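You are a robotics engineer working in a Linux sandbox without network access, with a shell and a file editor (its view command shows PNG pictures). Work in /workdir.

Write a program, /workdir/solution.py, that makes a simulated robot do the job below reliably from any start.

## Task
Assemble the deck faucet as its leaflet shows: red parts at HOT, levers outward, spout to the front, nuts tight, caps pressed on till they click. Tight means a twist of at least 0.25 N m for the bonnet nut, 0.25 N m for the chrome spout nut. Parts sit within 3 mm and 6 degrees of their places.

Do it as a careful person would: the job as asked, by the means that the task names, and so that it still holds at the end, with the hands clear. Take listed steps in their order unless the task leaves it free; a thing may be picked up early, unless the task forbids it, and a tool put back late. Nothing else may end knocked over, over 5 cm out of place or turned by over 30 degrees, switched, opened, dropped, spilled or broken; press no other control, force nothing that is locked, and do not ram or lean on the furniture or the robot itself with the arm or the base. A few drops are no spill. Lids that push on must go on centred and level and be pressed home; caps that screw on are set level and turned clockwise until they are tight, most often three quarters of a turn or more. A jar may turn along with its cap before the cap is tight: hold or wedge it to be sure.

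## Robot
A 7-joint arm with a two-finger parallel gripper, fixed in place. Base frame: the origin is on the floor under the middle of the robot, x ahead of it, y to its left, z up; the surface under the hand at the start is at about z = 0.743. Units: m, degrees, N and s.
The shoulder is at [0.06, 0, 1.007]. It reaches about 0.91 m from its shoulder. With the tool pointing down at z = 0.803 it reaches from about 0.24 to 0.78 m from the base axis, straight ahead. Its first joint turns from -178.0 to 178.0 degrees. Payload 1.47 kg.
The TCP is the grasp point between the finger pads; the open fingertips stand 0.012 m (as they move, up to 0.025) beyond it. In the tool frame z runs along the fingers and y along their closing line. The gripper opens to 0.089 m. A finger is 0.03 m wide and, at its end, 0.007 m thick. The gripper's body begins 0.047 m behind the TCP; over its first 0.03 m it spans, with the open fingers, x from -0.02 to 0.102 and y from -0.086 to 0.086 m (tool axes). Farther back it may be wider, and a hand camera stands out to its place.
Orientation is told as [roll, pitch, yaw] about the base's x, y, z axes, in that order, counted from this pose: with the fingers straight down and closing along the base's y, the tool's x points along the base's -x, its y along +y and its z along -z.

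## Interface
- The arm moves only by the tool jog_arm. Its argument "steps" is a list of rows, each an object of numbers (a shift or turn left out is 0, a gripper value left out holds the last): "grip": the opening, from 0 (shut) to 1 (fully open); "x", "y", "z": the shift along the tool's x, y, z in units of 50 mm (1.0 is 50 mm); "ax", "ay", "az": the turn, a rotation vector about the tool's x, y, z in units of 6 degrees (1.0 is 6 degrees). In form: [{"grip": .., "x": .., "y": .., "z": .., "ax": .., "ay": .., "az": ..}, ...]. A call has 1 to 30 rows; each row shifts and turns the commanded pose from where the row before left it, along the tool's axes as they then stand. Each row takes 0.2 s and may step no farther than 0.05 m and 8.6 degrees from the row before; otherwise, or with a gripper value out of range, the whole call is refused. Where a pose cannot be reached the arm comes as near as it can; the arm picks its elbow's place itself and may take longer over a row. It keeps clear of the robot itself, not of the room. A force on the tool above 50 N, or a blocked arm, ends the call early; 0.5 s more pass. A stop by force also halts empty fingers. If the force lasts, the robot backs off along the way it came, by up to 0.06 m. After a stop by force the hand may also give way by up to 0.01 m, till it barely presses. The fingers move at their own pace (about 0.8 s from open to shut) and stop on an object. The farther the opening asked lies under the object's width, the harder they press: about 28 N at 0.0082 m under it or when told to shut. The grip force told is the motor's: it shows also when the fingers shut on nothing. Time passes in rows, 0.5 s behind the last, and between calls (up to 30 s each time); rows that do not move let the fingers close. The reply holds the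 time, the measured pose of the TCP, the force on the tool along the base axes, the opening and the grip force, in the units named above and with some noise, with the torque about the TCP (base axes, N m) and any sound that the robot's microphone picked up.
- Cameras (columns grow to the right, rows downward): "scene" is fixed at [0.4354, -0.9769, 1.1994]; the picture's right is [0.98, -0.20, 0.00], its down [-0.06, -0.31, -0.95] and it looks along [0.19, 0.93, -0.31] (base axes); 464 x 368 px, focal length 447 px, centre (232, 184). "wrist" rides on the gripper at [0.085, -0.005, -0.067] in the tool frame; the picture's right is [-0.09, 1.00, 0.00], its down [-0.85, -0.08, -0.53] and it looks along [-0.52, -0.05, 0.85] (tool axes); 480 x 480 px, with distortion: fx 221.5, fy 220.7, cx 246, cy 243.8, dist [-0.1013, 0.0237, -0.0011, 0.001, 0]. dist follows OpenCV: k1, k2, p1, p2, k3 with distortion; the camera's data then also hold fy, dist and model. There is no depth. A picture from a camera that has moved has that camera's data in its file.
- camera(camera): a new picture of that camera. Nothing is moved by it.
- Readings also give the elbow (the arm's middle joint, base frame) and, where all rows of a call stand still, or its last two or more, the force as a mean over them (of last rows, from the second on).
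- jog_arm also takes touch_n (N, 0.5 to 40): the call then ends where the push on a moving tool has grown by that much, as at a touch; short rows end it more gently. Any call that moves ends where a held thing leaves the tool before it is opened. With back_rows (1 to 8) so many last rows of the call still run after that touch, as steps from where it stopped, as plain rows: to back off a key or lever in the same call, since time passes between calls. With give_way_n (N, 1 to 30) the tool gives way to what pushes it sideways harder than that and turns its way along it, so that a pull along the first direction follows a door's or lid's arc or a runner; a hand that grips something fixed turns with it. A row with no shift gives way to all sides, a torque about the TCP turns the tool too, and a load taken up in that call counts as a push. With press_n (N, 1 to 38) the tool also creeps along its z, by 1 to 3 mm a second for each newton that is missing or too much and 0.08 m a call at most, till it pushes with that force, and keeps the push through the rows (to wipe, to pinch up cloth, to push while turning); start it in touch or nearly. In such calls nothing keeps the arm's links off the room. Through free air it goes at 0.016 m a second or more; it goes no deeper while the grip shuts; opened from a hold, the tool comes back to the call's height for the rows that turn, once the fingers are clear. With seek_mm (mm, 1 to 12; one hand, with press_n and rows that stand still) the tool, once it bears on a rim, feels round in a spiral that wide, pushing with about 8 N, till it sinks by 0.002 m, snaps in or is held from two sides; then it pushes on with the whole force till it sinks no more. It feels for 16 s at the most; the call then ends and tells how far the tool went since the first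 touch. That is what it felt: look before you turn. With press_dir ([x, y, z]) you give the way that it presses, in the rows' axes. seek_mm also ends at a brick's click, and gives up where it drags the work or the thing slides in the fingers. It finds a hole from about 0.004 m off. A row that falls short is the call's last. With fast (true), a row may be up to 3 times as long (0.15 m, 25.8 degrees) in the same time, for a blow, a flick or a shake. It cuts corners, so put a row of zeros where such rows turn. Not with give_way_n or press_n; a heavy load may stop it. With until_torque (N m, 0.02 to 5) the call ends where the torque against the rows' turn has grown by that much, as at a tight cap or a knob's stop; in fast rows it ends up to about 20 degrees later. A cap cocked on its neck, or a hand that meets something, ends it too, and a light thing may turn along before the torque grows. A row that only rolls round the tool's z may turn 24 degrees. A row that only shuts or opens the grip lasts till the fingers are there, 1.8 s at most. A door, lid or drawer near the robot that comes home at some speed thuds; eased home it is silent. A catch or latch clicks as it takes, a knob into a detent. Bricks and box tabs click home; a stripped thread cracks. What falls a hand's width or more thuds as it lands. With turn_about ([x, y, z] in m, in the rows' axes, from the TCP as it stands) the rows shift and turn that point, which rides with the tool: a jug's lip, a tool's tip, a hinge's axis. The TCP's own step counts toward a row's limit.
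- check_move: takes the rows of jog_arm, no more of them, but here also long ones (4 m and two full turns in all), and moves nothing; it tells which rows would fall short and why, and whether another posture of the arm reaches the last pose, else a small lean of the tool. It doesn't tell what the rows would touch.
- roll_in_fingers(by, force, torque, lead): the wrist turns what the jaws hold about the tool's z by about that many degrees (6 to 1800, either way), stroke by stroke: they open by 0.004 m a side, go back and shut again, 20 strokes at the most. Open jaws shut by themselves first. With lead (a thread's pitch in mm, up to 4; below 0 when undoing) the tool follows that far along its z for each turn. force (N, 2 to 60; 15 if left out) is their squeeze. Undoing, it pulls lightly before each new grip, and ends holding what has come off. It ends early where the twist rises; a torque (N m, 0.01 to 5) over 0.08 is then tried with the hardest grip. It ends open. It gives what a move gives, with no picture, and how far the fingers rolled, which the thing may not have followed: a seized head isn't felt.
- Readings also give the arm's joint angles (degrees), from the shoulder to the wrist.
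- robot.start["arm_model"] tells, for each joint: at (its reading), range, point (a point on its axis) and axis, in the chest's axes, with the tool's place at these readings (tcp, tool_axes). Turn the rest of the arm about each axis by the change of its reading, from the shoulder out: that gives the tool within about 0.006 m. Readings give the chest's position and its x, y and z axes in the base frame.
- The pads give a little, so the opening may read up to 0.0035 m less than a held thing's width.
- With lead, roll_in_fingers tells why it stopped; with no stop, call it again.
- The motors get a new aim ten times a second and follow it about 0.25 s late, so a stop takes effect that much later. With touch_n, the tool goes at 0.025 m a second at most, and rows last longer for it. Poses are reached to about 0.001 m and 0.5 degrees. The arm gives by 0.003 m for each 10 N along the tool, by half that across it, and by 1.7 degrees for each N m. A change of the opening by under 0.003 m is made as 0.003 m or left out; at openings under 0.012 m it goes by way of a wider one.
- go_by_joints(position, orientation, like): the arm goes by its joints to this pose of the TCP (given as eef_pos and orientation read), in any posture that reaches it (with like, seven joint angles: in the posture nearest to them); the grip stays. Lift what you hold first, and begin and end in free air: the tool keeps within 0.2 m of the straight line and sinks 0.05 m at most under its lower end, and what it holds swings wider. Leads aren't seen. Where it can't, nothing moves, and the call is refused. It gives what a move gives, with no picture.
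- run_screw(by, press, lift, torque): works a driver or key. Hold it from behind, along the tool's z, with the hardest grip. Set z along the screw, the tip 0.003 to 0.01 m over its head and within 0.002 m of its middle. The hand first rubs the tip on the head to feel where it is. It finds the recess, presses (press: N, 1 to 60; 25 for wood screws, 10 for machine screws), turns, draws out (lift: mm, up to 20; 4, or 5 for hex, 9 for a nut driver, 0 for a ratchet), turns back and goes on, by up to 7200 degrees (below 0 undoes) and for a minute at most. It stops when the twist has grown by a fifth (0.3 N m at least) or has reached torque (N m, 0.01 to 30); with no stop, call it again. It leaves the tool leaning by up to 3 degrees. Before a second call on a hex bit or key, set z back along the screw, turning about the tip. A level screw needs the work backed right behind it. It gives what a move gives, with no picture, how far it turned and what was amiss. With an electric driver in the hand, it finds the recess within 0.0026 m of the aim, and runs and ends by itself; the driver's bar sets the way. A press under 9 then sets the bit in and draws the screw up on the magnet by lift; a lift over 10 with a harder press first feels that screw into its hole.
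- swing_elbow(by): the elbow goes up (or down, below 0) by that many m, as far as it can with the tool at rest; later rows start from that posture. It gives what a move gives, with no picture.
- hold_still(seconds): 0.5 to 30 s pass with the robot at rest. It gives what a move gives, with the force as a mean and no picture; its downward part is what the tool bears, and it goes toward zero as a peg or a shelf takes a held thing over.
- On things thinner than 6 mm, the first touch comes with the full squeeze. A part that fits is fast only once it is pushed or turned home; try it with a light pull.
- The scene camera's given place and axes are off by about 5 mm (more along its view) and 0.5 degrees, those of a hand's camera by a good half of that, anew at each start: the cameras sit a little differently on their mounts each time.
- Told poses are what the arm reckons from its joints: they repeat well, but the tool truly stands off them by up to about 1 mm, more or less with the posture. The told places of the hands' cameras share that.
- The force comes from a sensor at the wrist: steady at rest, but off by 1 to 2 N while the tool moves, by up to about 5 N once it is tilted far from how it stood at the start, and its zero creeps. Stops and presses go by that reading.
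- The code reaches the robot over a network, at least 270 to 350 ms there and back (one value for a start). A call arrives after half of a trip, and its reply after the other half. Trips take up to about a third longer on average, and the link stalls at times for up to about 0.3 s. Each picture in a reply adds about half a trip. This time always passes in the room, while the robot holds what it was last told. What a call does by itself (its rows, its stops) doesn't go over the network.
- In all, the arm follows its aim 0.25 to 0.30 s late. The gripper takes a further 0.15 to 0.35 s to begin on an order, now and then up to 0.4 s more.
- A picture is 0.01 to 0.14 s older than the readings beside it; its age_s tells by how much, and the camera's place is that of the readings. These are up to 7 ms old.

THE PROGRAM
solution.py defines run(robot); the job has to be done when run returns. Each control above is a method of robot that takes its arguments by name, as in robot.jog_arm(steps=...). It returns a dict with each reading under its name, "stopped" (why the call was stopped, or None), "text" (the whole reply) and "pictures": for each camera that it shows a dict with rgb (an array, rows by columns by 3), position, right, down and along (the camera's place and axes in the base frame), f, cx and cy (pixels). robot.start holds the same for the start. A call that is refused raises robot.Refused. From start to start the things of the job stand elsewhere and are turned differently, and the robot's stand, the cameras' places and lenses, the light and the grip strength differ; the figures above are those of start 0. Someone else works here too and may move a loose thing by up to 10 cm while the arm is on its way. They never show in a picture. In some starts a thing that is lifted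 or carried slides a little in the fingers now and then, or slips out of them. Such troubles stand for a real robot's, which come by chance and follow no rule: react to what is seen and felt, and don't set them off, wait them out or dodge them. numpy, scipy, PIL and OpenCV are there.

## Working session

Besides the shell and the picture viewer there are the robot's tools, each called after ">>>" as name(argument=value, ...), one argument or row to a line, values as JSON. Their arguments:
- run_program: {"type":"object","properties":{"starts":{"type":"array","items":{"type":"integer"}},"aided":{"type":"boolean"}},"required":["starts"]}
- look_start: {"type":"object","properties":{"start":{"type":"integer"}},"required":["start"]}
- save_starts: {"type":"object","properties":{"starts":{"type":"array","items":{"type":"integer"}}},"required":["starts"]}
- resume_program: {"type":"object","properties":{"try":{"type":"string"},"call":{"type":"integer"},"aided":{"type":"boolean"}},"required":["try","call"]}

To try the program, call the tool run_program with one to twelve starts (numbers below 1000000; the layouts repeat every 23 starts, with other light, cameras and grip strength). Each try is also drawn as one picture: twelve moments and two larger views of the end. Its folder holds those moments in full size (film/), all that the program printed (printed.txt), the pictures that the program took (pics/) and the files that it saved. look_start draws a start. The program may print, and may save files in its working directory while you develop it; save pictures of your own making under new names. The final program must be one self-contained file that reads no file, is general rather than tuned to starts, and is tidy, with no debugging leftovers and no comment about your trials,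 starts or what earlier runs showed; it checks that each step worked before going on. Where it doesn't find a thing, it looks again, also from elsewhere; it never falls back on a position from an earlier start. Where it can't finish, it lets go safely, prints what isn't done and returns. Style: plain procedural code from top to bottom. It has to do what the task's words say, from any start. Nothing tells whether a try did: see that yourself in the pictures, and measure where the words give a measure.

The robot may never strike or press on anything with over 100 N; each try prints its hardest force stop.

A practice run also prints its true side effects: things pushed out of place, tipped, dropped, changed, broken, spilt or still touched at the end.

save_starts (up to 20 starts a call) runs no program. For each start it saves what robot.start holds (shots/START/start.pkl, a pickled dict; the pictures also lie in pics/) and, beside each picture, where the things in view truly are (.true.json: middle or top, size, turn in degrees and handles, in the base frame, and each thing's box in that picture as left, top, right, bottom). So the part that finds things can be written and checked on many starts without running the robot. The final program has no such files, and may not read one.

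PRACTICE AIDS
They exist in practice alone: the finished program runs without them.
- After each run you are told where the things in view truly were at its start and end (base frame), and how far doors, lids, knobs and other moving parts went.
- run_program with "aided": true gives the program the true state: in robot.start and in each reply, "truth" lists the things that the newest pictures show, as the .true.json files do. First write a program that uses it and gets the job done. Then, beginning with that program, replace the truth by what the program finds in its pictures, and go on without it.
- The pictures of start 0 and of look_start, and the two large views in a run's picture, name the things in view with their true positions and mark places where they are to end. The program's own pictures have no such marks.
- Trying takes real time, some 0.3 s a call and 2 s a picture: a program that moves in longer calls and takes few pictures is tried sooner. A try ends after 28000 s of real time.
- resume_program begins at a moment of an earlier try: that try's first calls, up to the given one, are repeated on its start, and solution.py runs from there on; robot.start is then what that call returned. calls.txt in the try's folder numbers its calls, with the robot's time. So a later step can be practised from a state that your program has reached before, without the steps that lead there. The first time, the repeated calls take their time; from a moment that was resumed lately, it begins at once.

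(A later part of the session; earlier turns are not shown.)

```bash
cd /workdir; cat src/g_work.py | head -420
```

```text
# ---------------------------------------------------------------- taking and setting down

def opening_for(part):
    return min(sized(part.width) + (0.02 if part.width < 18 else 0.012), FULL_OPENING)


def grasp_pose(part, yaw, lean, aside):
    """Upright, the pads stand aside from the part's middle as told; leaning, their lower corners take it."""
    point = placed(part.grip, part.placing) - 0.005 * part.toppled * UP
    corner = np.array([-0.015 * np.sign(lean), 0, fingertip(sized(part.width))])
    aside -= np.sign(lean) * np.interp(abs(lean), (0, 20, 45), (0.015, 0.005, 0))
    return make_pose(point + aside * heading(yaw) - tool_axes([0, 0, 0, yaw, lean]) @ corner, yaw, lean)


def grasp_yaws(part, lean):
    """The yaws at which the jaws fit the part, each with what it costs."""
    own = part.placing[3]
    if part.toppled and (part.placing[5] != 180 or part.bars):
        return [(own + turn, 0) for turn in (-90, 90)]
    if part.kind == "cartridge":
        return [(own + turn, 0) for turn in (0, 90, 180, 270)]
    if part.kind == "spout":
        return [(own + turn, 0) for turn in (0, 180)
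                if abs(wrap(world.faucet[3] + 180 + turn - azimuth(world.faucet))) < 150]
    if part.kind == "lever":
        # Fingers that lean far only reach the hub's middle, so an arm that points away is not in their way.
        return [(own + turn + skew, abs(skew) / 20) for turn in (0, 180) for skew in range(-60, 61, 10)
                if abs(skew) <= 20 or lean > 40 and (turn == 0 or abs(skew) <= 30)]
    return [(world.faucet[3] + turn, 0) for turn in range(0, 360, 5)]


def plan_grasp(part, styles, solids, least_room):
    """The cheapest grasp that is in reach and clear all the way down, as yaw, lean and aside; or None."""
    best, found = np.inf, None
    for lean, aside in styles:
        for yaw, cost in grasp_yaws(part, lean):
            pose = grasp_pose(part, yaw, lean, aside)
            spare = min(spare_reach(pose), spare_reach(raised(pose, 0.04)))
            twist = abs(pose[3] - azimuth(pose))
            cost += twist / 90 + abs(lean) / 15 + abs(aside) / 0.008 + max(0, 0.018 - spare) / 0.004
            cost += 2 * sum(apart(pose, old) < 0.02 and abs(wrap(yaw - old[3], 180)) < 40 for old in world.bad_grasps)
            if twist > 160 or spare < (0.005 if lean else 0.01) or cost > best:
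                continue
            way_down = [within_reach(raised(pose, z), 0.004) for z in (0, 0.015, 0.03, 0.06, 0.09, 0.12, 0.16)]
            room = clearances(way_down, opening_for(part), solids).min()
            cost += max(0, 0.012 - room) / 0.003 + max(0, 0.004 - room) / 0.0005
            if room > least_room and cost < best:
                best, found = cost, (yaw, lean, aside)
    return found


def off_the_stand(part):
    """The shift that takes a part out from under the rim of the faucet's stand."""
    place = frame(world.faucet[3]) @ (part.placing[:3] - world.faucet[:3])
    corner = np.array([STAND[1], STAND[3], np.inf]) * MM
    away = (place - place.clip(-corner, corner)) @ frame(world.faucet[3])
    return away * max(0, (sized(part.radius) + 0.008) / (np.linalg.norm(away) + 1e-6) - 1)


def close_on(part):
    """Tells whether the jaws have found the part."""
    set_grip(0)
    if not -3.5 * MM < arm.opening - sized(part.width) < 2.5 * MM:
        set_grip(opening_for(part))
        return False
    offset = frame(arm.pose[3]) @ (part.placing[:3] - arm.at)
    offset[1] -= frame(arm.pose[3])[1] @ (placed(part.grip, part.placing) - arm.at)
    arm.held, arm.hold = part, np.r_[offset, wrap(part.placing[3] - arm.pose[3]), part.placing[4:]]
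    if part.kind in ("cartridge", "spout"):
        arm.hold[3] = 90 * round(arm.hold[3] / 90)
    forget(part)
    return True


def take(part):
    """Grip and lift a part that has just been inspected. Tells whether the grasp is a plain one."""
    solids = solids_but(part)
    grasp = plan_grasp(part, PLAIN_GRASP, solids, 0.004) or plan_grasp(part, PLAIN_GRASP + ODD_GRASPS, solids, -0.002)
    if grasp is None:
        raise Failed(f"the hand cannot get at the {part.name}")
    rise = extremes(part, part.placing)[:, 2].max() - placed(part.grip, part.placing)[2] + 0.012 + 0.005 * part.toppled
    travel(raised(grasp_pose(part, *grasp), rise), opening_for(part))
    confirm(part)
    pose = grasp_pose(part, *grasp)
    move(raised(pose, rise - 0.008))
    blocked = feel_towards(pose, 3 * MM) and arm.at[2] > pose[2] + 2.5 * MM
    if blocked or not close_on(part):
        world.bad_grasps.append(pose)
        raise Failed(f"the fingers {'met something over' if blocked else 'did not close on'} the {part.name}")
    move(raised(pose, rise) + np.r_[off_the_stand(part), 0, 0])
    return grasp[1:] in PLAIN_GRASP


def let_go(part):
    arm.held = None
    part.placing = held_placing(np.r_[arm.at, arm.pose[3:]])
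    set_grip(opening_for(part))
    move(raised(arm.pose, extremes(part, part.placing)[:, 2].max() - placed(part.grip, part.placing)[2] + 0.015))


def free_spots(solids, distances_out):
    """Bare places on the table, the near and roomy ones first."""
    spots = np.array([polar(azimuth(world.faucet) + turn, distance, world.table)
                      for turn in range(-72, 73, 3) for distance in distances_out])
    room = room_over(spots, solids)
    usable = (room > 0.038) & (clutter_at(spots, 0.032) < 0.06) & (apart(spots, world.faucet) < 0.56)
    costs = apart(spots, arm.pose) + 0.5 * apart(spots, world.faucet) + 6 * (0.09 - room).clip(0)
    return spots[usable][np.argsort(costs[usable])]


def set_aside():
    """Put the held part on a free patch of the table where it can be taken upright, or else back where it lay."""
    part, solids = arm.held, solids_but() + finished_faucet()
    under = held_placing(arm.pose)[2] - extremes(part, held_placing(arm.pose))[:, 2].min()
    for spot in [*free_spots(solids, np.arange(0.4, 0.67, 0.02)), np.r_[part.origin[:2], world.table]]:
        pose = holding_pose(spot + under * UP, arm.pose[3] + azimuth(spot) - azimuth(arm.pose), arm.pose[4])
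        room = clearances([raised(pose, z) for z in (0, 0.04, 0.08, 0.12)], opening_for(part), solids, True).min()
        if room > 0.012 and plan_grasp(new_part(part.name, held_placing(pose)), PLAIN_GRASP, solids, 0.009):
            break
    travel(raised(pose, 0.015))
    feel_towards(raised(pose, -0.03), 1.5 * MM)
    world.loose.append(part)
    let_go(part)
    part.placing[2] = world.table + under


def swing_pose(part, middle, lean):
    """A pose in which the pads reach just past the middle of a part, and their lower corners clear the table."""
    c, s, _ = heading(abs(lean) + 1e-3)
    from_corner = np.clip((middle[2] - world.table - 0.002 - 0.004 * c) / s, 0.002, 0.015)
    on_pad = [np.sign(lean) * (from_corner - 0.015), 0, fingertip(sized(part.width)) - 0.004]
    return make_pose(middle - tool_axes([0, 0, 0, azimuth(middle), lean]) @ on_pad, azimuth(middle), lean)


def stand_up():
    """Lay the toppled part in a roomy place and tip it upright, by a quarter turn with each swing of the hand."""
    part, solids = arm.held, solids_but()
    grip_height = lambda roll: placed(part.grip, resting(part.name, 0, roll).placing)[2]
    roll = part.placing[5]
    for spot in free_spots(solids, (0.42, 0.45, 0.48)):
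        middle = np.r_[spot[:2], grip_height(roll)]
        poses = [raised(swing_pose(part, middle, lean), z) for lean in np.linspace(*SWING, 8) for z in (0, 0.04)]
        if clearances(poses, opening_for(part), solids).min() > 0.008:
            break
    else:
        raise Stuck(f"there is no room to stand the {part.name} up")
    either_way = roll == 180 or part.kind == "seat"
    first, last = SWING if either_way or roll * arm.hold[3] < 0 else SWING[::-1]
    swings = round(abs(roll) / 90)
    last = np.clip(last, first - abs(roll) / swings, first + abs(roll) / swings)
    travel(raised(swing_pose(part, middle, 0), 0.015))
    for swing in range(swings + 1):
        feel_towards(raised(arm.pose, -0.06), 1.5 * MM)
        arm.held = None
        move(raised(arm.pose, MM))
        set_grip(sized(part.width) + 0.005)
        if swing < swings:
            middle[2] = grip_height(roll / (swing + 1))
            jog([row for lean in np.linspace(arm.pose[4], first, 16) for row in rows_to(swing_pose(part, middle, lean))])
            set_grip(0)
            on_pad = (middle - arm.at) @ arm.axes
            jog([row for lean in np.linspace(first, last, 18) for row in rows_to(make_pose(
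                middle + 0.025 * UP - tool_axes([0, 0, 0, azimuth(middle), lean]) @ on_pad, azimuth(middle), lean), 0.012)])
    set_grip(opening_for(part) + 0.01)
    move(raised(arm.pose, 0.06))
    world.loose.append(new_part(part.name, np.r_[middle[:2], world.table, world.faucet[3:]]))


def back_off():
    """After a mishap: rise slowly till the hand is clear of the faucet, and put down what it holds."""
    near = distances(arm.at, world.fixed[:3]) < 0.07
    clear = max(arm.pose[2], world.table + (0.23 if near else 0.1))
    jog([row for pose in leg(arm.pose, raised(arm.pose, clear - arm.pose[2])) for row in rows_to(pose, 0.01)])
    if arm.held:
        set_aside()


def persist(action, *arguments):
    """Do something, trying again after each mishap."""
    for attempt in range(7):
        try:
            if attempt:
                back_off()
            return action(*arguments)
        except Failed as mishap:
            print(f"Trying again: {mishap}.")
    raise Stuck("it failed too often")


def look_again(part):
    untwist(40)
    found = inspect(part)
    if found is None or found.name != part.name:
        raise Failed(f"the {part.name} is not where it was")
    return found


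def bring_within_reach():
    """While the faucet is still bare, move the parts that an upright hand could not take later."""
    find_missing()
    for part in sorted(world.loose, key=lambda part: apart(part.placing, arm.shoulder)):
        if part.kind != "spout" and not plan_grasp(part, PLAIN_GRASP, solids_but(part) + finished_faucet(), 0.006):
            take(look_again(part))
            set_aside()


def fetch(name, seat):
    """Take up the nearest such part so that it can be fitted."""
    for _ in range(5):
        find_missing()
        part = min((part for part in world.loose if part.name == name), key=lambda part: apart(part.placing, seat))
        if not take(look_again(part)):
            set_aside()
        elif arm.held.toppled:
            stand_up()
        else:
            return arm.held
    raise Stuck(f"the {name} cannot be taken upright")


# ---------------------------------------------------------------- fitting the parts

def seat_of(name, site, foot):
    turn = {"lever": np.sign(SITES[site]) * 90, "spout": 180}.get(name, 0)
    return np.r_[placed((0, SITES[site], foot), world.faucet), world.faucet[3] + turn, world.faucet[4:]]


def finished_faucet():
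    return solids_of(new_part(step[0], seat_of(*step)) for step in STEPS)


def solids_beside(seat):
    return [(placing, block) for placing, block in solids_but()
            if block[1] or apart(placed((0, block[2], 0), placing), seat) > 0.01]


def press(*forces):
    """Press down with these forces in turn, till something has clicked, and ease off."""
    # Under load the arm gives outward; pressing a little inward keeps the push upright.
    way = -UP - 0.28 * heading(azimuth(arm.pose))
    way = (way @ arm.aim_axes / np.linalg.norm(way)).tolist()
    for force in forces:
        jog([STILL] * 9, press_n=force, press_dir=way)
        if arm.clicked:
            break
    jog([STILL] * 7, press_n=1, press_dir=way)


def lower_onto(z, beyond, slack=HOME):
    """Lower the hand to a height, pushing and feeling round where the held part sticks. Tells whether it got there."""
    for remedy in ({}, {"press_n": 9}, {"press_n": 8, "seek_mm": 3}, {"press_n": 9}, {"press_n": 8, "seek_mm": 4}):
        if remedy:
            jog([STILL] * 6, **remedy)
        feel_towards(raised(arm.pose, z - beyond - arm.pose[2]))
        DEBUG2(arm.held.name, remedy, 'short %.1f' % ((arm.at[2] - z) / MM))
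        if arm.at[2] < z + slack:
            return True
    return False


def key_in(z):
    """A cartridge's lugs are in line with one pair of its stem's flats: turn it till they sink into their slots."""
    square = arm.pose[3]
    for turn in (0, 90, 95, 85, 5, -5):
        before = arm.pose[3]
        if turn_hand(before - square - turn, 6, 0.13)[1]:
            turn_hand(arm.pose[3] - before, 6, 1.0)
            press(14)
            return lower_onto(z, 3 * MM, 2 * HOME)
        press(9)
        DEBUG2('key', turn, 'short %.1f' % ((arm.at[2] - z) / MM))
        if arm.at[2] < z + 2.5 * MM:
            return True
    return False


def take_back(part, above, z):
    """What slips out over its site may fall onto it: grip there."""
    travel(raised(above, 0.01), opening_for(part))
    feel_towards(raised(above, z - above[2]))
    set_grip(0)
    if arm.opening > sized(part.width) - 3.5 * MM:
        arm.held = part
    else:
        set_grip(opening_for(part))


def set_on(part, site, seat):
    top = SOCKET_TOP if part.kind in ("seat", "cartridge") else POST_TOP if site == "the post" else STEM_TOP
    top = world.faucet[2] + sized(top)
    # The fingers cannot follow a seat into its socket or a ring to the post's foot: these slide the last bit.
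    depth = {"seat": sized(part.grip[2]) - MM, "ring": 0.058}.get(part.kind, np.inf)
    z, beyond = max(seat[2], top - depth) - arm.hold[2], 3 * MM * (seat[2] > top - depth)
    yaw = azimuth(seat) + wrap(seat[3] - azimuth(seat), 180)
    if part.kind in ("lever", "spout"):
        yaw = seat[3] - arm.hold[3]
    above = holding_pose(np.r_[seat[:2], top + 0.012], yaw)
    try:
        travel(above)
        move(raised(above, -0.005))
        if part.kind == "cartridge":
            home = lower_onto(z, beyond, sized(LUGS + 2)) and key_in(z)
        else:
            home = lower_onto(z, beyond) or part.kind in THREADS and arm.at[2] < z + 2 * HOME
        if not home:
            jog(rows_to(above, 0.01) + [STILL])
            raise Failed(f"the {part.name} did not go home at {site}")
        if part.kind == "spout":   # feeling round may have swung it
            jog(rows_to(raised(above, arm.pose[2] - above[2])) + [STILL])
    except Failed:
        if not arm.held and apart(arm.pose, above) < 0.04:
            take_back(part, above, z)
        raise


def seen_in_place(part):
    """Look straight down on a site: a black seat hides the socket's brass, a white ring the grey plate."""
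    over = np.r_[part.placing[:2], world.faucet[2] + sized(POST_TOP + 130)]
    view = look_from(camera_pose_over(over, azimuth(over)), FULL_OPENING)
    top = placed(circle(part.radius - 2.5, part.height)[:, 0], part.placing)
    brightness, _, yellowness = median_tones([view], top) - world.paper
    DEBUG2('tones', part.name, brightness, yellowness)
    return yellowness < 0.15 and (part.kind == "seat" or brightness > -0.3)


def turn_hand(angle, row_angle, torque):
    """Turn clockwise up to a torque. Gives how far it went and whether it met that torque."""
    count = max(int(np.ceil(abs(angle) / row_angle)), 1)
    first = arm.pose[3]
    rows_to(arm.pose - [0, 0, 0, angle, 0])
    stopped = jog([{"az": float(angle / count / 6)}] * count + [STILL], until_torque=torque)
    return first - arm.pose[3], "torque" in str(stopped)


def screw_down(part, seat):
    """Turn the nut stroke by stroke. Tells whether it ran down its thread and got tight."""
    pitch, length = (sized(value) for value in THREADS[part.kind])
    opening = sized(part.width) + 0.008
    top = np.r_[seat[:2], arm.at[2]]
    yaws = azimuth(seat) + np.arange(-160, 161, 10)
    clear = clearances([np.r_[top - length * UP, yaw, 0] for yaw in yaws], opening, solids_beside(seat)) > 0.006
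    span = max(np.split(yaws, np.flatnonzero(~clear)), key=len)[1:]
    arm.held, turned = None, 0
    while len(span) > 3 and pitch * turned / 360 < 2 * length:
        angle, snug = turn_hand(arm.pose[3] - span[0], 20, 0.15)
        turned += angle
        if snug:
            angle, tight = turn_hand(min(40, arm.pose[3] - span[0] + 8), 3, TIGHT)
            turned += angle
            if tight:
                return pitch * turned / 360 > 0.4 * length
        set_grip(opening)
        turn_hand(arm.pose[3] - span[-1], 23, 1.0)
        jog(rows_to(np.r_[top - min(pitch * turned / 360, length) * UP, span[-1], 0]) + [STILL])
        set_grip(0)
    return False


def press_home(part):
    """Press on the part's top with shut fingers. Tells whether it has clicked."""
    pose = make_pose(placed((0, 0, part.height), part.placing) + fingertip(0) * UP, arm.pose[3])
    set_grip(0)
    for _ in range(3):
        feel_towards(raised(pose, 0.004), 4 * MM)
        feel_towards(raised(pose, -0.005), MM)
        press(15, 27, 38)
        trust_reading()
        jog(rows_to(raised(pose, 0.015)) + [STILL])
        if arm.clicked:
            break
    return arm.clicked


def fit(name, site, foot):
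    seat = seat_of(name, site, foot)
    fitted, slides_in = new_part(name, seat), name in ("seat", "ring") and foot < SOCKET_TOP
    if not (slides_in and name in missing() and seen_in_place(fitted)):
        part = fetch(name, seat)
        arm.clicked = False
        set_on(part, site, seat)
        tight = part.kind not in THREADS or screw_down(part, seat)
        let_go(part)
        if not tight:
            raise Stuck(f"the {name} did not screw down tight")
        if part.kind in ("button", "cap") and not press_home(fitted):
            raise Stuck(f"the {name} did not click")
        if slides_in and not seen_in_place(fitted):
            raise Failed(f"the {name} is not seen at {site}")
    world.fixed += solids_of([fitted])
    world.done += 1


def take_stock():
    views = survey()
    measure_faucet()
    map_table(views)
    search(views)
    find_missing()
    map_table(views)
    world.stocked = True


def withdraw():
    back_off()
    travel(lookout(azimuth(arm.pose), 0.5, 0), FULL_OPENING)


def run(robot):
    arm.robot, arm.held, arm.clicked = robot, None, False
    note(robot.start)
    arm.aim, arm.aim_axes = arm.at, arm.axes
    arm.shoulder = np.add(robot.start["chest position"], robot.start["arm_model"]["point"][0])
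    arm.camera = (robot.start["pictures"]["wrist"]["position"] - arm.at) @ arm.axes
    world.mount, world.table, world.stocked = np.zeros(6), TABLE_ROUGHLY, False
    world.fixed, world.cradle, world.loose, world.bad_grasps, world.upset, world.done = [], [], [], [], set(), 0
    try:
        persist(take_stock)
        persist(bring_within_reach)
```

```bash
cd /workdir; tail -12 src/g_work.py; cat src/b_move.py
```

```text
    world.fixed, world.cradle, world.loose, world.bad_grasps, world.upset, world.done = [], [], [], [], set(), 0
    try:
        persist(take_stock)
        persist(bring_within_reach)
        for step in STEPS:
            persist(fit, *step)
    except (Stuck, robot.Refused) as trouble:
        print(f"Stopped: {trouble}. Not done:", ", ".join(f"{name} at {site}" for name, site, _ in STEPS[world.done:]))
    try:
        persist(withdraw)
    except (Stuck, robot.Refused) as trouble:
        print(f"The hand could not be withdrawn: {trouble}.")


# ---------------------------------------------------------------- reach and clearance
# A solid is a placing and a block: x from, x to, y from, y to, rounding around that, z from, z to.

def new_part(name, placing=None):
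    kind = name.removeprefix("red ").removeprefix("blue ")
    material, width, grip_height, section = SHAPES[kind]
    radius, height = np.max(section, axis=0)
    grip = SPOUT_GRIP * (kind == "spout"), 0, grip_height
    toppled = placing is not None and placing[5] != 0
    if toppled:
        grip, width = TOPPLED_GRIPS.get(kind, ((0, 0, height / 2), width))
    return SimpleNamespace(name=name, kind=kind, material=material, section=section, bars=BARS.get(kind, []),
                           radius=radius, height=height, grip=grip, width=width, toppled=toppled,
                           placing=placing, origin=placing)


def blocks_of(part):
    discs = [(0, 0, 0, 0, radius, 0, z) for radius, z in part.section
             if sum(other[0] >= radius and other[1] >= z for other in part.section) == 1]
    more = {"cartridge": [(0, 0, 0, 0, 6, 0, 47)], "lever": [(0, 59, 0, 0, 7, 0, 10)],
            "spout": [(0, 45, 0, 0, 8, 12, 34), (60, 140, 0, 0, 8, 4, 47)]}
    return discs + more.get(part.kind, [])


def solids_of(parts):
    return [(part.placing, block) for part in parts for block in blocks_of(part)]


def solids_but(part=None):
    return world.fixed + world.cradle + solids_of(other for other in world.loose if other is not part)


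def distances(points, solids):
    """From each point to the nearest of the solids."""
    least = np.full(points.shape[:-1], np.inf)
    for placing, (x0, x1, y0, y1, rounding, z0, z1) in solids:
        x, y, z = np.moveaxis(unplaced(points, placing), -1, 0)
        beside = np.hypot(x - x.clip(x0, x1), y - y.clip(y0, y1)) - rounding
        least = np.minimum(least, np.hypot(beside.clip(0), z - z.clip(z0, z1)) * placing[6] * MM)
    return least


def room_over(points, solids):
    """From the upright through each point of the table to the nearest of the solids."""
    heights = world.table + np.array([5, 25, 60, 100, 140]) * MM
    return distances(points[..., None, :3] * [1, 1, 0] + heights[:, None] * UP, solids).min(-1)


def wrist_of(pose):
    along = tool_axes(pose)[:, 2]
    behind = pose[:3] - 0.247 * along
    across = behind - arm.shoulder - (behind - arm.shoulder) @ along * along
    return behind - 0.076 * across / np.linalg.norm(across)


def spare_reach(pose):
    return 0.6488 - np.linalg.norm(wrist_of(pose) - arm.shoulder)


def hand_balls(opening):
    """Balls that fill the hand: x, y, z in the tool's axes, and radius."""
    finger = [(x, 3.5, z, 4) for x in (-11.5, -4, 4, 11.5) for z in (-3.5, -14, -26)]
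    finger += [(0, 7, -16, 8), (0, 7, -27, 8), (-7, 10, -40, 8), (7, 10, -40, 8)]
    finger += [(0, 7, -52, 15), (0, 21, -52, 10), (0, 31, -61, 10), (0, 40, -70, 10)]
    body = [(0, y, -66, 23) for y in (-31, -10, 10, 31)] + [(0, y, -95, 30) for y in (-24, 0, 24)]
    body += [(0, y, z, 38) for y in (-16, 16) for z in (-128, -160)] + [(0, 0, z, 46) for z in (-200, -235, -270)]
    body += [(-44, -7, -95, 18), (-44, 7, -95, 18), (92, -5, -78, 21), (70, -5, -95, 9), (52, -5, -108, 9)]
    finger = np.array(finger) * MM + [0, opening / 2, fingertip(opening), 0]
    return np.concatenate([finger, finger * [1, -1, 1, 1], np.array(body) * MM])


def link_balls(pose):
    """Balls that fill the cranked forearm, with the elbow up."""
    wrist = wrist_of(pose)
    length = np.linalg.norm(wrist - arm.shoulder)
    ahead = (wrist - arm.shoulder) / length
    side = heading(azimuth(wrist) + 90)
    along = min((length ** 2 + 0.2977 ** 2 - 0.3512 ** 2) / (2 * length), 0.2977)
    elbow = arm.shoulder + along * ahead + np.sqrt(0.2977 ** 2 - along ** 2) * np.cross(ahead, side)
    crank = (elbow + wrist) / 2 + 0.1 * np.cross(wrist - elbow, side)
    centres = np.vstack([np.linspace(elbow, crank, 5), np.linspace(crank, wrist, 5),
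                         wrist + 0.045 * side, wrist - 0.045 * side])
    return np.c_[centres, np.full(len(centres), 0.049)]


def load_balls(pose):
    points = [(x, 0, z0 + rounding / 2, sized(rounding)) for x0, x1, _, _, rounding, z0, _ in blocks_of(arm.held)
              for x in range(x0, x1 + 1, 20)]
    return np.c_[placed(np.array(points)[:, :3], held_placing(pose)), np.array(points)[:, 3]]


def clearances(poses, opening, solids, loaded=False):
    hand, balls = hand_balls(opening), []
    for pose in poses:
        groups = [np.c_[pose[:3] + hand[:, :3] @ tool_axes(pose).T, hand[:, 3]], link_balls(pose)]
        balls.append(np.vstack(groups + ([load_balls(pose)] if loaded else [])))
    balls = np.array(balls)
    return (distances(balls[..., :3], solids) - balls[..., 3]).min(1)


def held_placing(pose):
    return np.r_[pose[:3] + arm.hold[:3] @ frame(pose[3]), pose[3] + arm.hold[3], arm.hold[4:]]


def holding_pose(foot, yaw, lean=0.0):
    """The pose with this yaw that brings the held part's foot to a place."""
    return make_pose(foot[:3] - arm.hold[:3] @ frame(yaw), yaw, lean)


def within_reach(pose, spare=0.012):
    while spare_reach(pose) < spare and apart(pose, arm.shoulder) > 0.3:
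        pose = np.r_[pose[:3] - 0.003 * heading(azimuth(pose)), pose[3:]]
    return pose


def leg(start, end):
    """Poses one row apart on a way that swings round the robot."""
    first, last = (np.r_[azimuth(pose), apart(pose, arm.shoulder), pose[2:]] for pose in (start, end))
    stride = 0.025 if arm.held else 0.042
    count = int(max(np.linalg.norm(end[:3] - start[:3]) / stride, np.linalg.norm(end[3:] - start[3:]) / 8)) + 1
    return [within_reach(np.r_[polar(*row[:3]), row[3:]], 0.004) for row in np.linspace(first, last, count + 1)[1:]]


# ---------------------------------------------------------------- moving

def note(reply):
    arm.reply = reply
    arm.at = np.array(reply["eef_pos"])
    arm.axes = Rotation.from_euler("xyz", reply["orientation"], degrees=True).as_matrix() @ READING_ZERO
    arm.opening = reply["opening"]
    arm.clicked |= "snap" in reply["text"]
    return reply


def trust_reading(share=1.0):
    """Rows count from the commanded pose, which is not told: draw its estimate to the measured one."""
    arm.aim = arm.aim + share * (arm.at - arm.aim)
    turn = Rotation.from_matrix(arm.aim_axes.T @ arm.axes).as_rotvec()
    arm.aim_axes = arm.aim_axes @ Rotation.from_rotvec(share * turn).as_matrix()


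def rows_to(pose, step=0.048, turn_step=8.4):
    shift = pose[:3] - arm.aim
    turn = Rotation.from_matrix(arm.aim_axes.T @ tool_axes(pose)).as_rotvec()
    count = int(max(np.linalg.norm(shift) / step, np.degrees(np.linalg.norm(turn)) / turn_step)) + 1
    rows = []
    for _ in range(count):
        values = np.r_[shift @ arm.aim_axes / 0.05, np.degrees(turn) / 6] / count
        rows.append(dict(zip(("x", "y", "z", "ax", "ay", "az"), values.tolist())))
        arm.aim_axes = arm.aim_axes @ Rotation.from_rotvec(turn / count).as_matrix()
    arm.aim, arm.pose = pose[:3].copy(), pose.copy()
    return rows


def grip_row(opening):
    return {"grip": float(np.clip(opening / FULL_OPENING, 0, 1))}


def jog(rows, **options):
    """Run the rows and tell why they were stopped, if they were."""
    for first in range(0, len(rows), 30):
        stopped = note(arm.robot.jog_arm(steps=rows[first:first + 30], **options))["stopped"]
        if stopped:
            break
    if stopped or np.linalg.norm(arm.at - arm.aim) > 1.5 * MM:
        trust_reading()
        yaw = bearing(arm.axes[:, 1]) + 90
        arm.pose = make_pose(arm.at, yaw, np.degrees(np.arctan2(arm.axes[2, 0], -arm.axes[2, 2])))
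    else:
        trust_reading(0.25)
    if arm.held and ("left the tool" in str(stopped) or arm.opening < 0.5 * sized(arm.held.width)):
        part, arm.held = arm.held, None
        part.placing = held_placing(arm.pose)
        world.upset.add(part.name)
        raise Failed(f"the {part.name} slipped out of the fingers")
    return stopped


def move(pose):
    """A short straight move through free air."""
    if jog(rows_to(pose) + [STILL]):
        raise Failed(f"a move was stopped: {arm.reply['stopped']}")


def feel_towards(pose, step=2 * MM):
    return jog(rows_to(pose, step) + [STILL], touch_n=3.5)


def set_grip(opening):
    jog([grip_row(opening), STILL])


def travel(goal, opening=None, slack=0.02):
    """Up, across and down. What is held is carried no higher than it has to be."""
    level = max((min if arm.held else max)(arm.pose[2], goal[2]), world.table + 0.1 * (not arm.held))
    if arm.held:
        level = max(level, world.table + 0.02 + arm.pose[2] - extremes(arm.held, held_placing(arm.pose))[:, 2].min())
    start, end = (raised(pose, level - pose[2]) for pose in (arm.pose, goal))
    across = [start] + leg(start, end)
    lifts = np.zeros(len(across))
    for _ in range(25):
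        poses = [within_reach(raised(pose, lift), 0.004) for pose, lift in zip(across, lifts)]
        blocked = clearances(poses, max(arm.opening, opening or 0), solids_but(), arm.held) < 0.018
        if not blocked.any():
            break
        lifts += 0.012 * blocked
        lifts = np.minimum(np.maximum.accumulate(lifts), np.maximum.accumulate(lifts[::-1])[::-1])
    poses = [within_reach(raised(pose, lifts[max(k - 1, 0):k + 2].max()), 0.004) for k, pose in enumerate(across)]
    up, across, down = ([row for pose in stretch for row in rows_to(pose)] + [STILL]
                        for stretch in (leg(arm.pose, poses[0]), poses[1:], leg(poses[-1], goal)))
    if opening is not None:
        across[0].update(grip_row(opening))
    if jog(up + across + down):
        raise Failed(f"a move was stopped: {arm.reply['stopped']}")
    if np.linalg.norm(arm.at - goal[:3]) > slack:
        raise Failed("the arm did not get where it was sent")


def straighten(pose):
    """Go to a pose by the joints, ending with the elbow up and the wrist untwisted."""
    angles = Rotation.from_matrix(tool_axes(pose) @ READING_ZERO).as_euler("xyz", degrees=True)
    posture = [float(azimuth(pose)), -10, 0, 90, 0, 80, 0]
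    note(arm.robot.go_by_joints(position=pose[:3].tolist(), orientation=angles.tolist(), like=posture))
    trust_reading()
    move(pose)


def lookout(angle, distance=0.58, lean=12, turn=0):
    return make_pose(polar(angle, distance, world.table + 0.36), angle + turn, lean)


def untwist(limit):
    """The elbow and the wrist wander in the course of many moves: bring them back, high over the table."""
    joints = arm.reply["joint angles"]
    if max(abs(joints[2]), abs(joints[4])) > limit or joints[5] < 0:
        travel(lookout(azimuth(arm.pose), 0.5, arm.pose[4]), slack=0.1)
        straighten(lookout(azimuth(arm.pose), 0.5, 0))
```

```bash
cd /workdir; cat src/f_parts.py; cat src/z_dev.py
```

```text
# ---------------------------------------------------------------- how the parts look

def matter(part, points):
    """For points in the part's own frame: which are well inside it, and which are in it or its hollows."""
    section = np.zeros((260, 130), np.uint8)
    cv2.fillPoly(section, [np.int32(np.round(np.add(part.section, (0, 5)) * 4))], 1)
    section = cv2.erode(section, np.ones((5, 5)))
    x, y, z = np.moveaxis(points, -1, 0)
    cells = np.int32(z * 4 + 20.5).clip(0, 259), np.int32(np.hypot(x, y) * 4 + 0.5).clip(0, 129)
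    solid, hull = section[cells] > 0, np.maximum.accumulate(section[:, ::-1], axis=1)[:, ::-1][cells] > 0
    for x0, x1, half0, half1, z0, z1, rise, filled in part.bars:
        share, skin = (x - x0) / (x1 - x0), 0.5 if filled else -0.5
        depth = np.min([x - x0, x1 - x, half0 + share * (half1 - half0) - np.abs(y),
                        z - share * rise - z0, z1 + share * rise - z], axis=0)
        solid[depth > skin] = filled
    return solid, hull


def creases(part):
    edges = [circle(radius, z) for radius, z in part.section if radius]
    for x0, x1, half0, half1, z0, z1, rise, _ in part.bars:
        corners = np.array([(x0, -half0, 0), (x1, -half1, rise), (x1, half1, rise), (x0, half0, 0)])
        edges += [polygon(corners + z * UP) for z in (z0, z1)]
        edges += [line(corner + z0 * UP, corner + z1 * UP) for corner in corners]
    return np.concatenate(edges)


def extremes(part, placing):
    return placed(np.vstack([creases(part)[:, 0], part.height * UP]), placing)


def outline_of(part, placing, view):
    """The creases and flanks of a part that it does not hide itself."""
    camera, edges = unplaced(eye(view), placing), [creases(part)]
    for (r0, z0), (r1, z1) in zip(part.section, part.section[1:]):
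        if z1 - z0 > abs(r1 - r0) and r0 < np.hypot(*camera[:2]):
            spread = np.degrees(np.arccos(r0 / np.hypot(*camera[:2])))
            edges += [line(r0 * side + z0 * UP, r1 * side + z1 * UP)
                      for side in heading(bearing(camera) + np.array([-spread, spread]))]
    edges = np.concatenate(edges)
    rays = (camera - edges[:, :1]) / np.linalg.norm(camera)
    edges = edges[~matter(part, edges[:, :1] + rays * np.arange(1, 55, 0.7)[:, None])[0].any(1)]
    edges = edges[np.argsort(np.linalg.norm(edges[:, 0] - camera, axis=1))]
    return edges[np.unique(project(view, placed(edges[:, 0], placing)) // 3, axis=0, return_index=True)[1]]


def middle_of(part):
    return placed(((np.max([bar[1] for bar in part.bars] + [part.radius]) - part.radius) / 2, 0, part.height / 2),
                  part.placing)


def resting(name, tilt, roll):
    """A part that lies so with its middle over the table's origin. A level spout lies on its cradle."""
    part = new_part(name, np.array([0, 0, 0, 0, tilt, roll, world.faucet[6]]))
    ground = world.table + sized(CRADLE_HEIGHT) * (name == "spout" and tilt == 0)
    part.placing[:3] = np.r_[-middle_of(part)[:2], ground - extremes(part, part.placing)[:, 2].min()]
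    return part


def render(part, placing, points, camera):
    """How the part stands out from the table where the camera looks through the points."""
    heights = np.arange(extremes(part, placing)[:, 2].max() + 4 * MM, world.table, -MM)
    rays = (points - camera)[..., None, :]
    steps = unplaced(camera + rays * ((heights - camera[2]) / rays[..., 2])[..., None], placing)
    solid, hull = matter(part, steps)
    hits = np.take_along_axis(steps, solid.argmax(-1)[..., None, None], axis=2)[:, :, 0]
    tones = np.full(hits.shape, TONES[part.material or part.name])
    if part.kind == "cartridge":
        tones[(hits[..., 2] > COLLAR[0]) & (hits[..., 2] < COLLAR[1])] = TONES[part.name]
    shown = solid.any(-1)
    if part.material == "chrome":   # its walls mirror the table
        shown &= ~matter(part, hits + 2.5 * frame(*placing[3:6])[:, 2])[0]
    tones = (tones + world.paper - world.wood) * shown[..., None]
    if part.kind != "spout":   # the deeper and narrower a hollow, the darker it is
        depths = (hull & (solid.cumsum(-1) == 0)).sum(-1)
        bore = np.sqrt((depths > 3).sum() / np.pi + 1) * apart(points[0, 0], points[0, 1]) / MM
        tones[..., 0] -= 0.55 * (depths / bore - 0.5).clip(0, 3)
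    return tones * TONE_WEIGHTS


def against_table(view):
    """The view with the table's tones taken off, and without the known things."""
    view = without(view, world.fixed + solids_of(world.loose))
    tones = view.tones - world.wood
    woody = np.exp(-(np.linalg.norm(tones[..., 1:], axis=-1) / 0.07) ** 2) * view.free
    tones = tones - blur(tones * woody[..., None], 25) / (blur(woody, 25)[..., None] + 0.003)
    view.tones = np.float32(np.dstack([tones * TONE_WEIGHTS, view.free]))
    return view


def sightings(views, centre, half, step, cameras, guesses):
    """Compare the table round a centre with parts that lie as guessed: name, tilt and roll."""
    found, pictures, rim = [], {}, round(0.1 / step)
    for guess in guesses:
        part = resting(*guess)
        placing, corners = part.placing, extremes(part, part.placing)
        level = 0.007 * round(min(corners[:, 2].max() - world.table, 0.04 if part.kind == "spout" else 0.028) / 0.007)
        points = grid(np.r_[centre[:2], world.table + level], half + rim * step, step)
        if level not in pictures:
            pictures[level] = top_view(views, points)
        reach = min(round((apart(corners, middle_of(part)).max() + 0.012) / step), rim - 1)
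        patch = grid(points[0, 0] * UP, reach * step, step)
        turns = 2 * reach if placing[5] % 180 or part.kind in ("lever", "spout") else 1
        eyes = np.array(cameras) + world.table * UP - (turns > 1) * np.mean(cameras, 0) * [1, 1, 0]
        pattern = np.mean([render(part, placing, patch, camera) for camera in eyes], 0)
        window = slice(rim - reach, reach - rim)
        likeness, gain, yaws = compare(pictures[level][window, window], blur(pattern, 0.8), turns)
        for cell in peaks(likeness, 0.45, 7)[:60]:
            foot = points[rim:, rim:][cell] * [1, 1, 0] + placing[:3] @ frame(float(yaws[cell]))
            found.append(new_part(part.name, np.r_[foot, yaws[cell], placing[4:]]))
            found[-1].likeness, found[-1].gain = likeness[cell], gain[cell]
    return found


def compare(picture, pattern, turns):
    """For each cell: how like the pattern the picture is (1 at best), how much of it that explains, at which yaw."""
    support = np.float32(cv2.dilate(np.uint8(np.linalg.norm(pattern, axis=-1) > 0.04),
                                    cv2.getStructuringElement(cv2.MORPH_ELLIPSE, (7, 7))))
    tones, seen = picture[..., :3].copy(), 0.25 + 0.75 * picture[..., 3]
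    power, best = (tones ** 2).sum(-1), np.zeros((3, 1, 1), np.float32)
    for yaw in np.arange(turns) * 360 / turns:
        turn = cv2.getRotationMatrix2D((len(pattern) // 2,) * 2, yaw, 1)
        turned, area = (cv2.warpAffine(image, turn, support.shape) for image in (pattern, support))
        shared, there, own = (cv2.matchTemplate(image, weights, cv2.TM_CCORR)
                              for image, weights in ((tones, turned), (power, area), (seen, (turned ** 2).sum(-1))))
        likeness = 2 * shared / (there + own)
        best = np.where(likeness > best[0], [likeness, 2 * shared - own, np.full_like(own, yaw)], best)
    return best


# ---------------------------------------------------------------- finding the parts

def missing():
    names = [name for name, _, _ in STEPS[world.done:]]
    return [name for name in dict.fromkeys(names)
            if sum(part.name == name for part in world.loose) < names.count(name)]


def forget(part):
    world.loose = [other for other in world.loose if other is not part]


def postures(names):
    return [(name, *posture) for name in dict.fromkeys(names)
            for posture in [(0, 0)] + TOPPLED.get(new_part(name).kind, []) * (name in world.upset)]


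def look_down_on(part):
    """A view from straight above, from as low as there is room, with the hand turned as it would take the part."""
    yaw, lean, _ = plan_grasp(part, PLAIN_GRASP, solids_but(part), 0.004) or (azimuth(part.placing), 15, 0)
    target = placed((part.grip[0] / 2, 0, part.height / 2), part.placing)
    for height in np.arange(0.16, 0.42, 0.02):
        pose = within_reach(camera_pose_over(target + height * UP, yaw, lean))
        if pose[2] > world.table + 0.1 and clearances([pose], opening_for(part), solids_but())[0] > 0.012:
            break
    return look_from(pose, opening_for(part))


def fit_part(part, views, freedoms, windows):
    outlines = [outline_of(part, part.placing, view) for view in views]
    placing, sharpness = fit_outline(views, outlines, part.placing, np.diag(freedoms), windows)
    return placing, sharpness, (sharpness - 0.25) * sum(map(len, outlines))


def fit_sighting(part, view):
    fits = [fit_part(part, [view], (0.003, 0.003, 0, 5, 0, 0, 0), (4, 3, 2, 1.5, 1))]
    if part.kind == "cartridge" and not part.toppled:   # find how its square stem is turned
        fits = [fit_part(new_part(part.name, fits[0][0] + [0, 0, 0, turn, 0, 0, 0]), [view],
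                         (0.001, 0.001, 0, 10, 0, 0, 0), (2, 1.5, 1, 1)) for turn in range(0, 90, 15)]
    part.placing, part.sharpness, part.evidence = max(fits, key=lambda result: result[1])
    part.view = view


def inspect(guess):
    """Look at a part, or at what may be one, from near. What truly lies there takes its place in the list."""
    view = without(look_down_on(guess), world.fixed)
    forget(guess)
    centre = np.r_[middle_of(guess)[:2], world.table]
    found = sightings([against_table(view)], centre, 0.024, 0.002,
                      [eye(view) - centre], postures(name for name, _, _ in STEPS[world.done:]))
    found = [part for part in found if part.name in missing() or part.likeness > 0.7]
    most = max([part.gain for part in found] + [1e-6])
    for part in found:
        fit_sighting(part, view)
        part.merit = part.likeness + (part.sharpness + max(part.gain, 0) / most) / 2 + 0.1 * (part.name in missing())
    best = max(found, key=lambda part: part.merit, default=None)
    DEBUG(guess, found)
    if best is None or best.sharpness < max(0.28, 1.05 + 0.13 * best.toppled + doubt(best) - best.likeness):
        return None
    if best.kind != "lever":
        best = max((part for part in found if part.name == best.name and part.likeness > best.likeness - 0.06),
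                   key=lambda part: part.evidence)
    if best.name not in missing():   # it has been moved here
        forget(min((part for part in world.loose if part.name == best.name),
                   key=lambda part: apart(part.placing, best.placing)))
    world.loose.append(best)
    return best


def map_table(views):
    points = grid(np.r_[world.faucet[:2], world.table], 0.8, 0.004)
    tones = top_view([against_table(view) for view in views], points)
    unseen = ~top_view(views, points).any(-1)
    world.clutter = np.float32(unseen | (np.linalg.norm(tones[..., 1:3], axis=-1) > 0.13))
    world.clutter_corner = points[0, 0]


def clutter_at(points, spread):
    """The share of what lay round the points that was neither table top nor a known thing."""
    return sample(blur(world.clutter, spread / 0.004), (points[:, :3] - world.clutter_corner)[:, 1::-1] / 0.004)


def doubt(part):
    """A true part has the table all round it."""
    points = grid(middle_of(part), 0.14, 0.007).reshape(-1, 3)
    around = np.abs(distances(points, solids_of([part])) - 0.04) < 0.012
    return max(clutter_at(points[around], 0.004).mean() - 0.1, 0)


def search(views):
    """Inspect what looks like a missing part in these views, the likeliest first."""
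    cameras = [0.42 * UP] + [0.42 * UP + 0.17 * heading(angle) for angle in range(0, 360, 90)]
    guesses = sightings([against_table(view) for view in views],
                        world.faucet, 0.6, 0.0025, cameras, postures(missing()))
    guesses = [guess for guess in guesses if 0.25 < apart(guess.placing, arm.shoulder) < 0.9]
    middles = np.array([middle_of(guess) for guess in guesses] + [world.faucet[:3]])
    for guess, there in zip(guesses, clutter_at(middles, 0.006) * world.stocked):
        guess.likeness -= doubt(guess) + 0.5 * there + 0.5 * max(apart(guess.placing, world.faucet) - 0.5, 0)
    in_vain = []
    for guess in sorted(guesses, key=lambda guess: -guess.likeness):
        known = room_over(middle_of(guess), solids_of(world.loose + in_vain)) < 0.006
        if guess.name in missing() and not known:
            if guess.likeness < 0.5 or len(in_vain) > 10:
                break
            if inspect(guess) is None:
                in_vain.append(guess)


def find_missing():
    """Look over the table again, from other places each time, till all parts are known."""
    for shift, lean in ((0, 12), (10, 25), (-7, 0)):
        if not missing():
            return
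        angles = azimuth(world.faucet) + shift + np.arange(-44, 45, 22)
        search([look_from(lookout(angle, 0.58, lean), FULL_OPENING) for angle in angles]
               + [look_from(lookout(angle, 0.4, 0)) for angle in angles[::-2]])
        world.upset.update(missing())
    if missing():
        raise Stuck(f"the {missing()[0]} was not found")


def confirm(part):
    """With the hand over the part, see that it is still there and how high it lies."""
    view = without(look(), world.fixed)
    if sample(view.free, project(view, extremes(part, part.placing))).mean() < 0.4:
        return
    if fit_part(part, [view], (0.001, 0.001, 0.002, 2, 0, 0, 0), (4, 3, 2, 1))[1] < 0.18:
        raise Failed(f"the {part.name} is no longer where it was")
    part.placing = fit_part(part, [part.view, view], (0.002, 0.002, 0.003 * (part.kind == "spout"), 3, 0, 0, 0),
                            (3, 2, 1.5, 1))[0]


import pickle,sys,time,traceback
np.set_printoptions(precision=4,suppress=True,linewidth=200)
KN={'rubber valve seat':'seat','red valve cartridge':'red cartridge','blue valve cartridge':'blue cartridge','bonnet nut':'bonnet nut','chrome valve cover':'cover','faucet lever':'lever','red index button':'red button','blue index button':'blue button','white bearing ring':'ring','swing spout':'spout','chrome spout nut':'spout nut','black dome cap':'cap'}
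def tplacing(t):
    k=KN[t['name']]; c=np.r_[t['centre'][:2],t['centre'][2]-t['size'][2]/2]; y=t['yaw']
    if abs(c[2]-world.table)<0.0025: c[2]=world.table
    if k=='lever': c=c-sized(26.2)*heading(y)
    if k=='spout': y=y-90; c=c-sized(65.3)*heading(y)
    return np.r_[c,y,0,0,world.faucet[6]]
class H:
    shots=[]; calls=[]; alltruth=[]; truth=[]; n=0; part=None
    def __init__(s,r):
        s.r=r; s.start=r.start; s.Refused=r.Refused; H.log=open('log.txt','w')
        if 'wrist' not in s.start['pictures']: s.start=dict(s.start,pictures=r.camera(camera='wrist')['pictures']); H.n=1
    def __getattr__(s,name):
        def call(quiet=False,**kw):
            st=[]; f=sys._getframe(1); part=None
            while f and f.f_code.co_name not in ('run','_run'):
                st.append(f.f_code.co_name); part=part or f.f_locals.get('part') if f.f_code.co_name[0]!='<' else part; f=f.f_back
            st='/'.join(n for n in st[::-1] if n not in ('jog','look','persist') and n[0]!='<')
            r=getattr(s.r,name)(**kw); H.n+=1; H.truth=r.get('truth') or []
            pn=part and part.placing is not None and (part.name,part.placing.copy())
            if name=='camera':
                H.alltruth+=H.truth
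                if not quiet:
                    H.shots.append(dict(n=H.n,tag=st,pic=r['pictures'][kw['camera']],p=arm.at,R=arm.axes,opening=arm.opening,pose=arm.pose.copy(),truth=H.truth,part=pn,hold=arm.hold.copy() if arm.held else None))
                    print(H.n,st,'picture',len(H.shots)-1,file=H.log,flush=True)
                return r
            ex=[l for l in r['text'].split('\n') if l.split(':')[0] not in ('clock','eef_pos','orientation','contact_force','torque','opening','grip_force','joint angles','elbow','chest position','chest axes',"joints allow a turn about the tool's z of",'mean force','stops so far')]
            ex=' | '.join(e.split('; the commanded')[0].replace('the force on the tool changed by as much as was asked','touch') for e in ex)
            T=[t for t in H.truth if part and KN.get(t['name'])==part.name]; t=T and min(T,key=lambda t:np.linalg.norm(np.subtract(t['centre'],r['eef_pos'])))
            H.calls.append(dict(n=H.n,tag=st,name=name,kw={k:v for k,v in kw.items() if k!='steps'},r={k:v for k,v in r.items() if k not in('pictures','text')},ex=ex,part=pn,goal=getattr(arm,'pose',None)))
            print(H.n,r['clock'],st,pn and pn[0],r['eef_pos'],r['orientation'],'F',r['contact_force'],'Tz',r['torque'][2],'o',r['opening'],ex,('TRUE %s %s tilt %s'%(t['centre'],t['yaw'],t['tilt'])) if t else '',file=H.log,flush=True)
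            return r
        return call
def DEBUG(guess,found):
    print('  guess',guess.name,'%.2f'%getattr(guess,'likeness',0),guess.placing[:2].round(3),'->',' | '.join('%s r%d m%.2f l%.2f q%.2f e%d %s'%(p.name,p.placing[5],p.merit,p.likeness,p.sharpness,p.evidence,((p.placing-guess.placing)[:2]*1000).round()) for p in sorted(found,key=lambda p:-p.merit)[:2]),file=H.log,flush=True)
def DEBUG2(*a): print('  dbg',*a,file=H.log,flush=True)
_fp=fit_part
def fit_part(part,views,fr,w):
    r=_fp(part,views,fr,w)
    if (fr[2] or len(views)>1) and hasattr(H,'log'): print('  confirm',part.name,len(views),'q%.2f'%r[1],((r[0]-part.placing)[:3]*1000).round(1),file=H.log,flush=True)
    return r
_print=print
def print(*a,**k):
    if 'file' not in k and hasattr(H,'log'): _print('  !!',*a,file=H.log,flush=True); a=(H.n,str(a[0]).replace('Trying again: ','')[:70])+tuple(str(x)[:30] for x in a[1:])
    _print(*a,**k)
_run=run
def run(robot):
    try:
        _run(H(robot))
        if H.alltruth and hasattr(world,'faucet'):
            H.end=robot.camera(camera='scene').get('truth',[])+robot.camera(camera='wrist').get('truth',[]); world.end=H.end
    finally: pickle.dump(dict(shots=H.shots,calls=H.calls,world={k:v for k,v in vars(world).items() if k!='bare'},arm=dict(shoulder=arm.shoulder,camera=arm.camera)),open('shots.pkl','wb'))
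```

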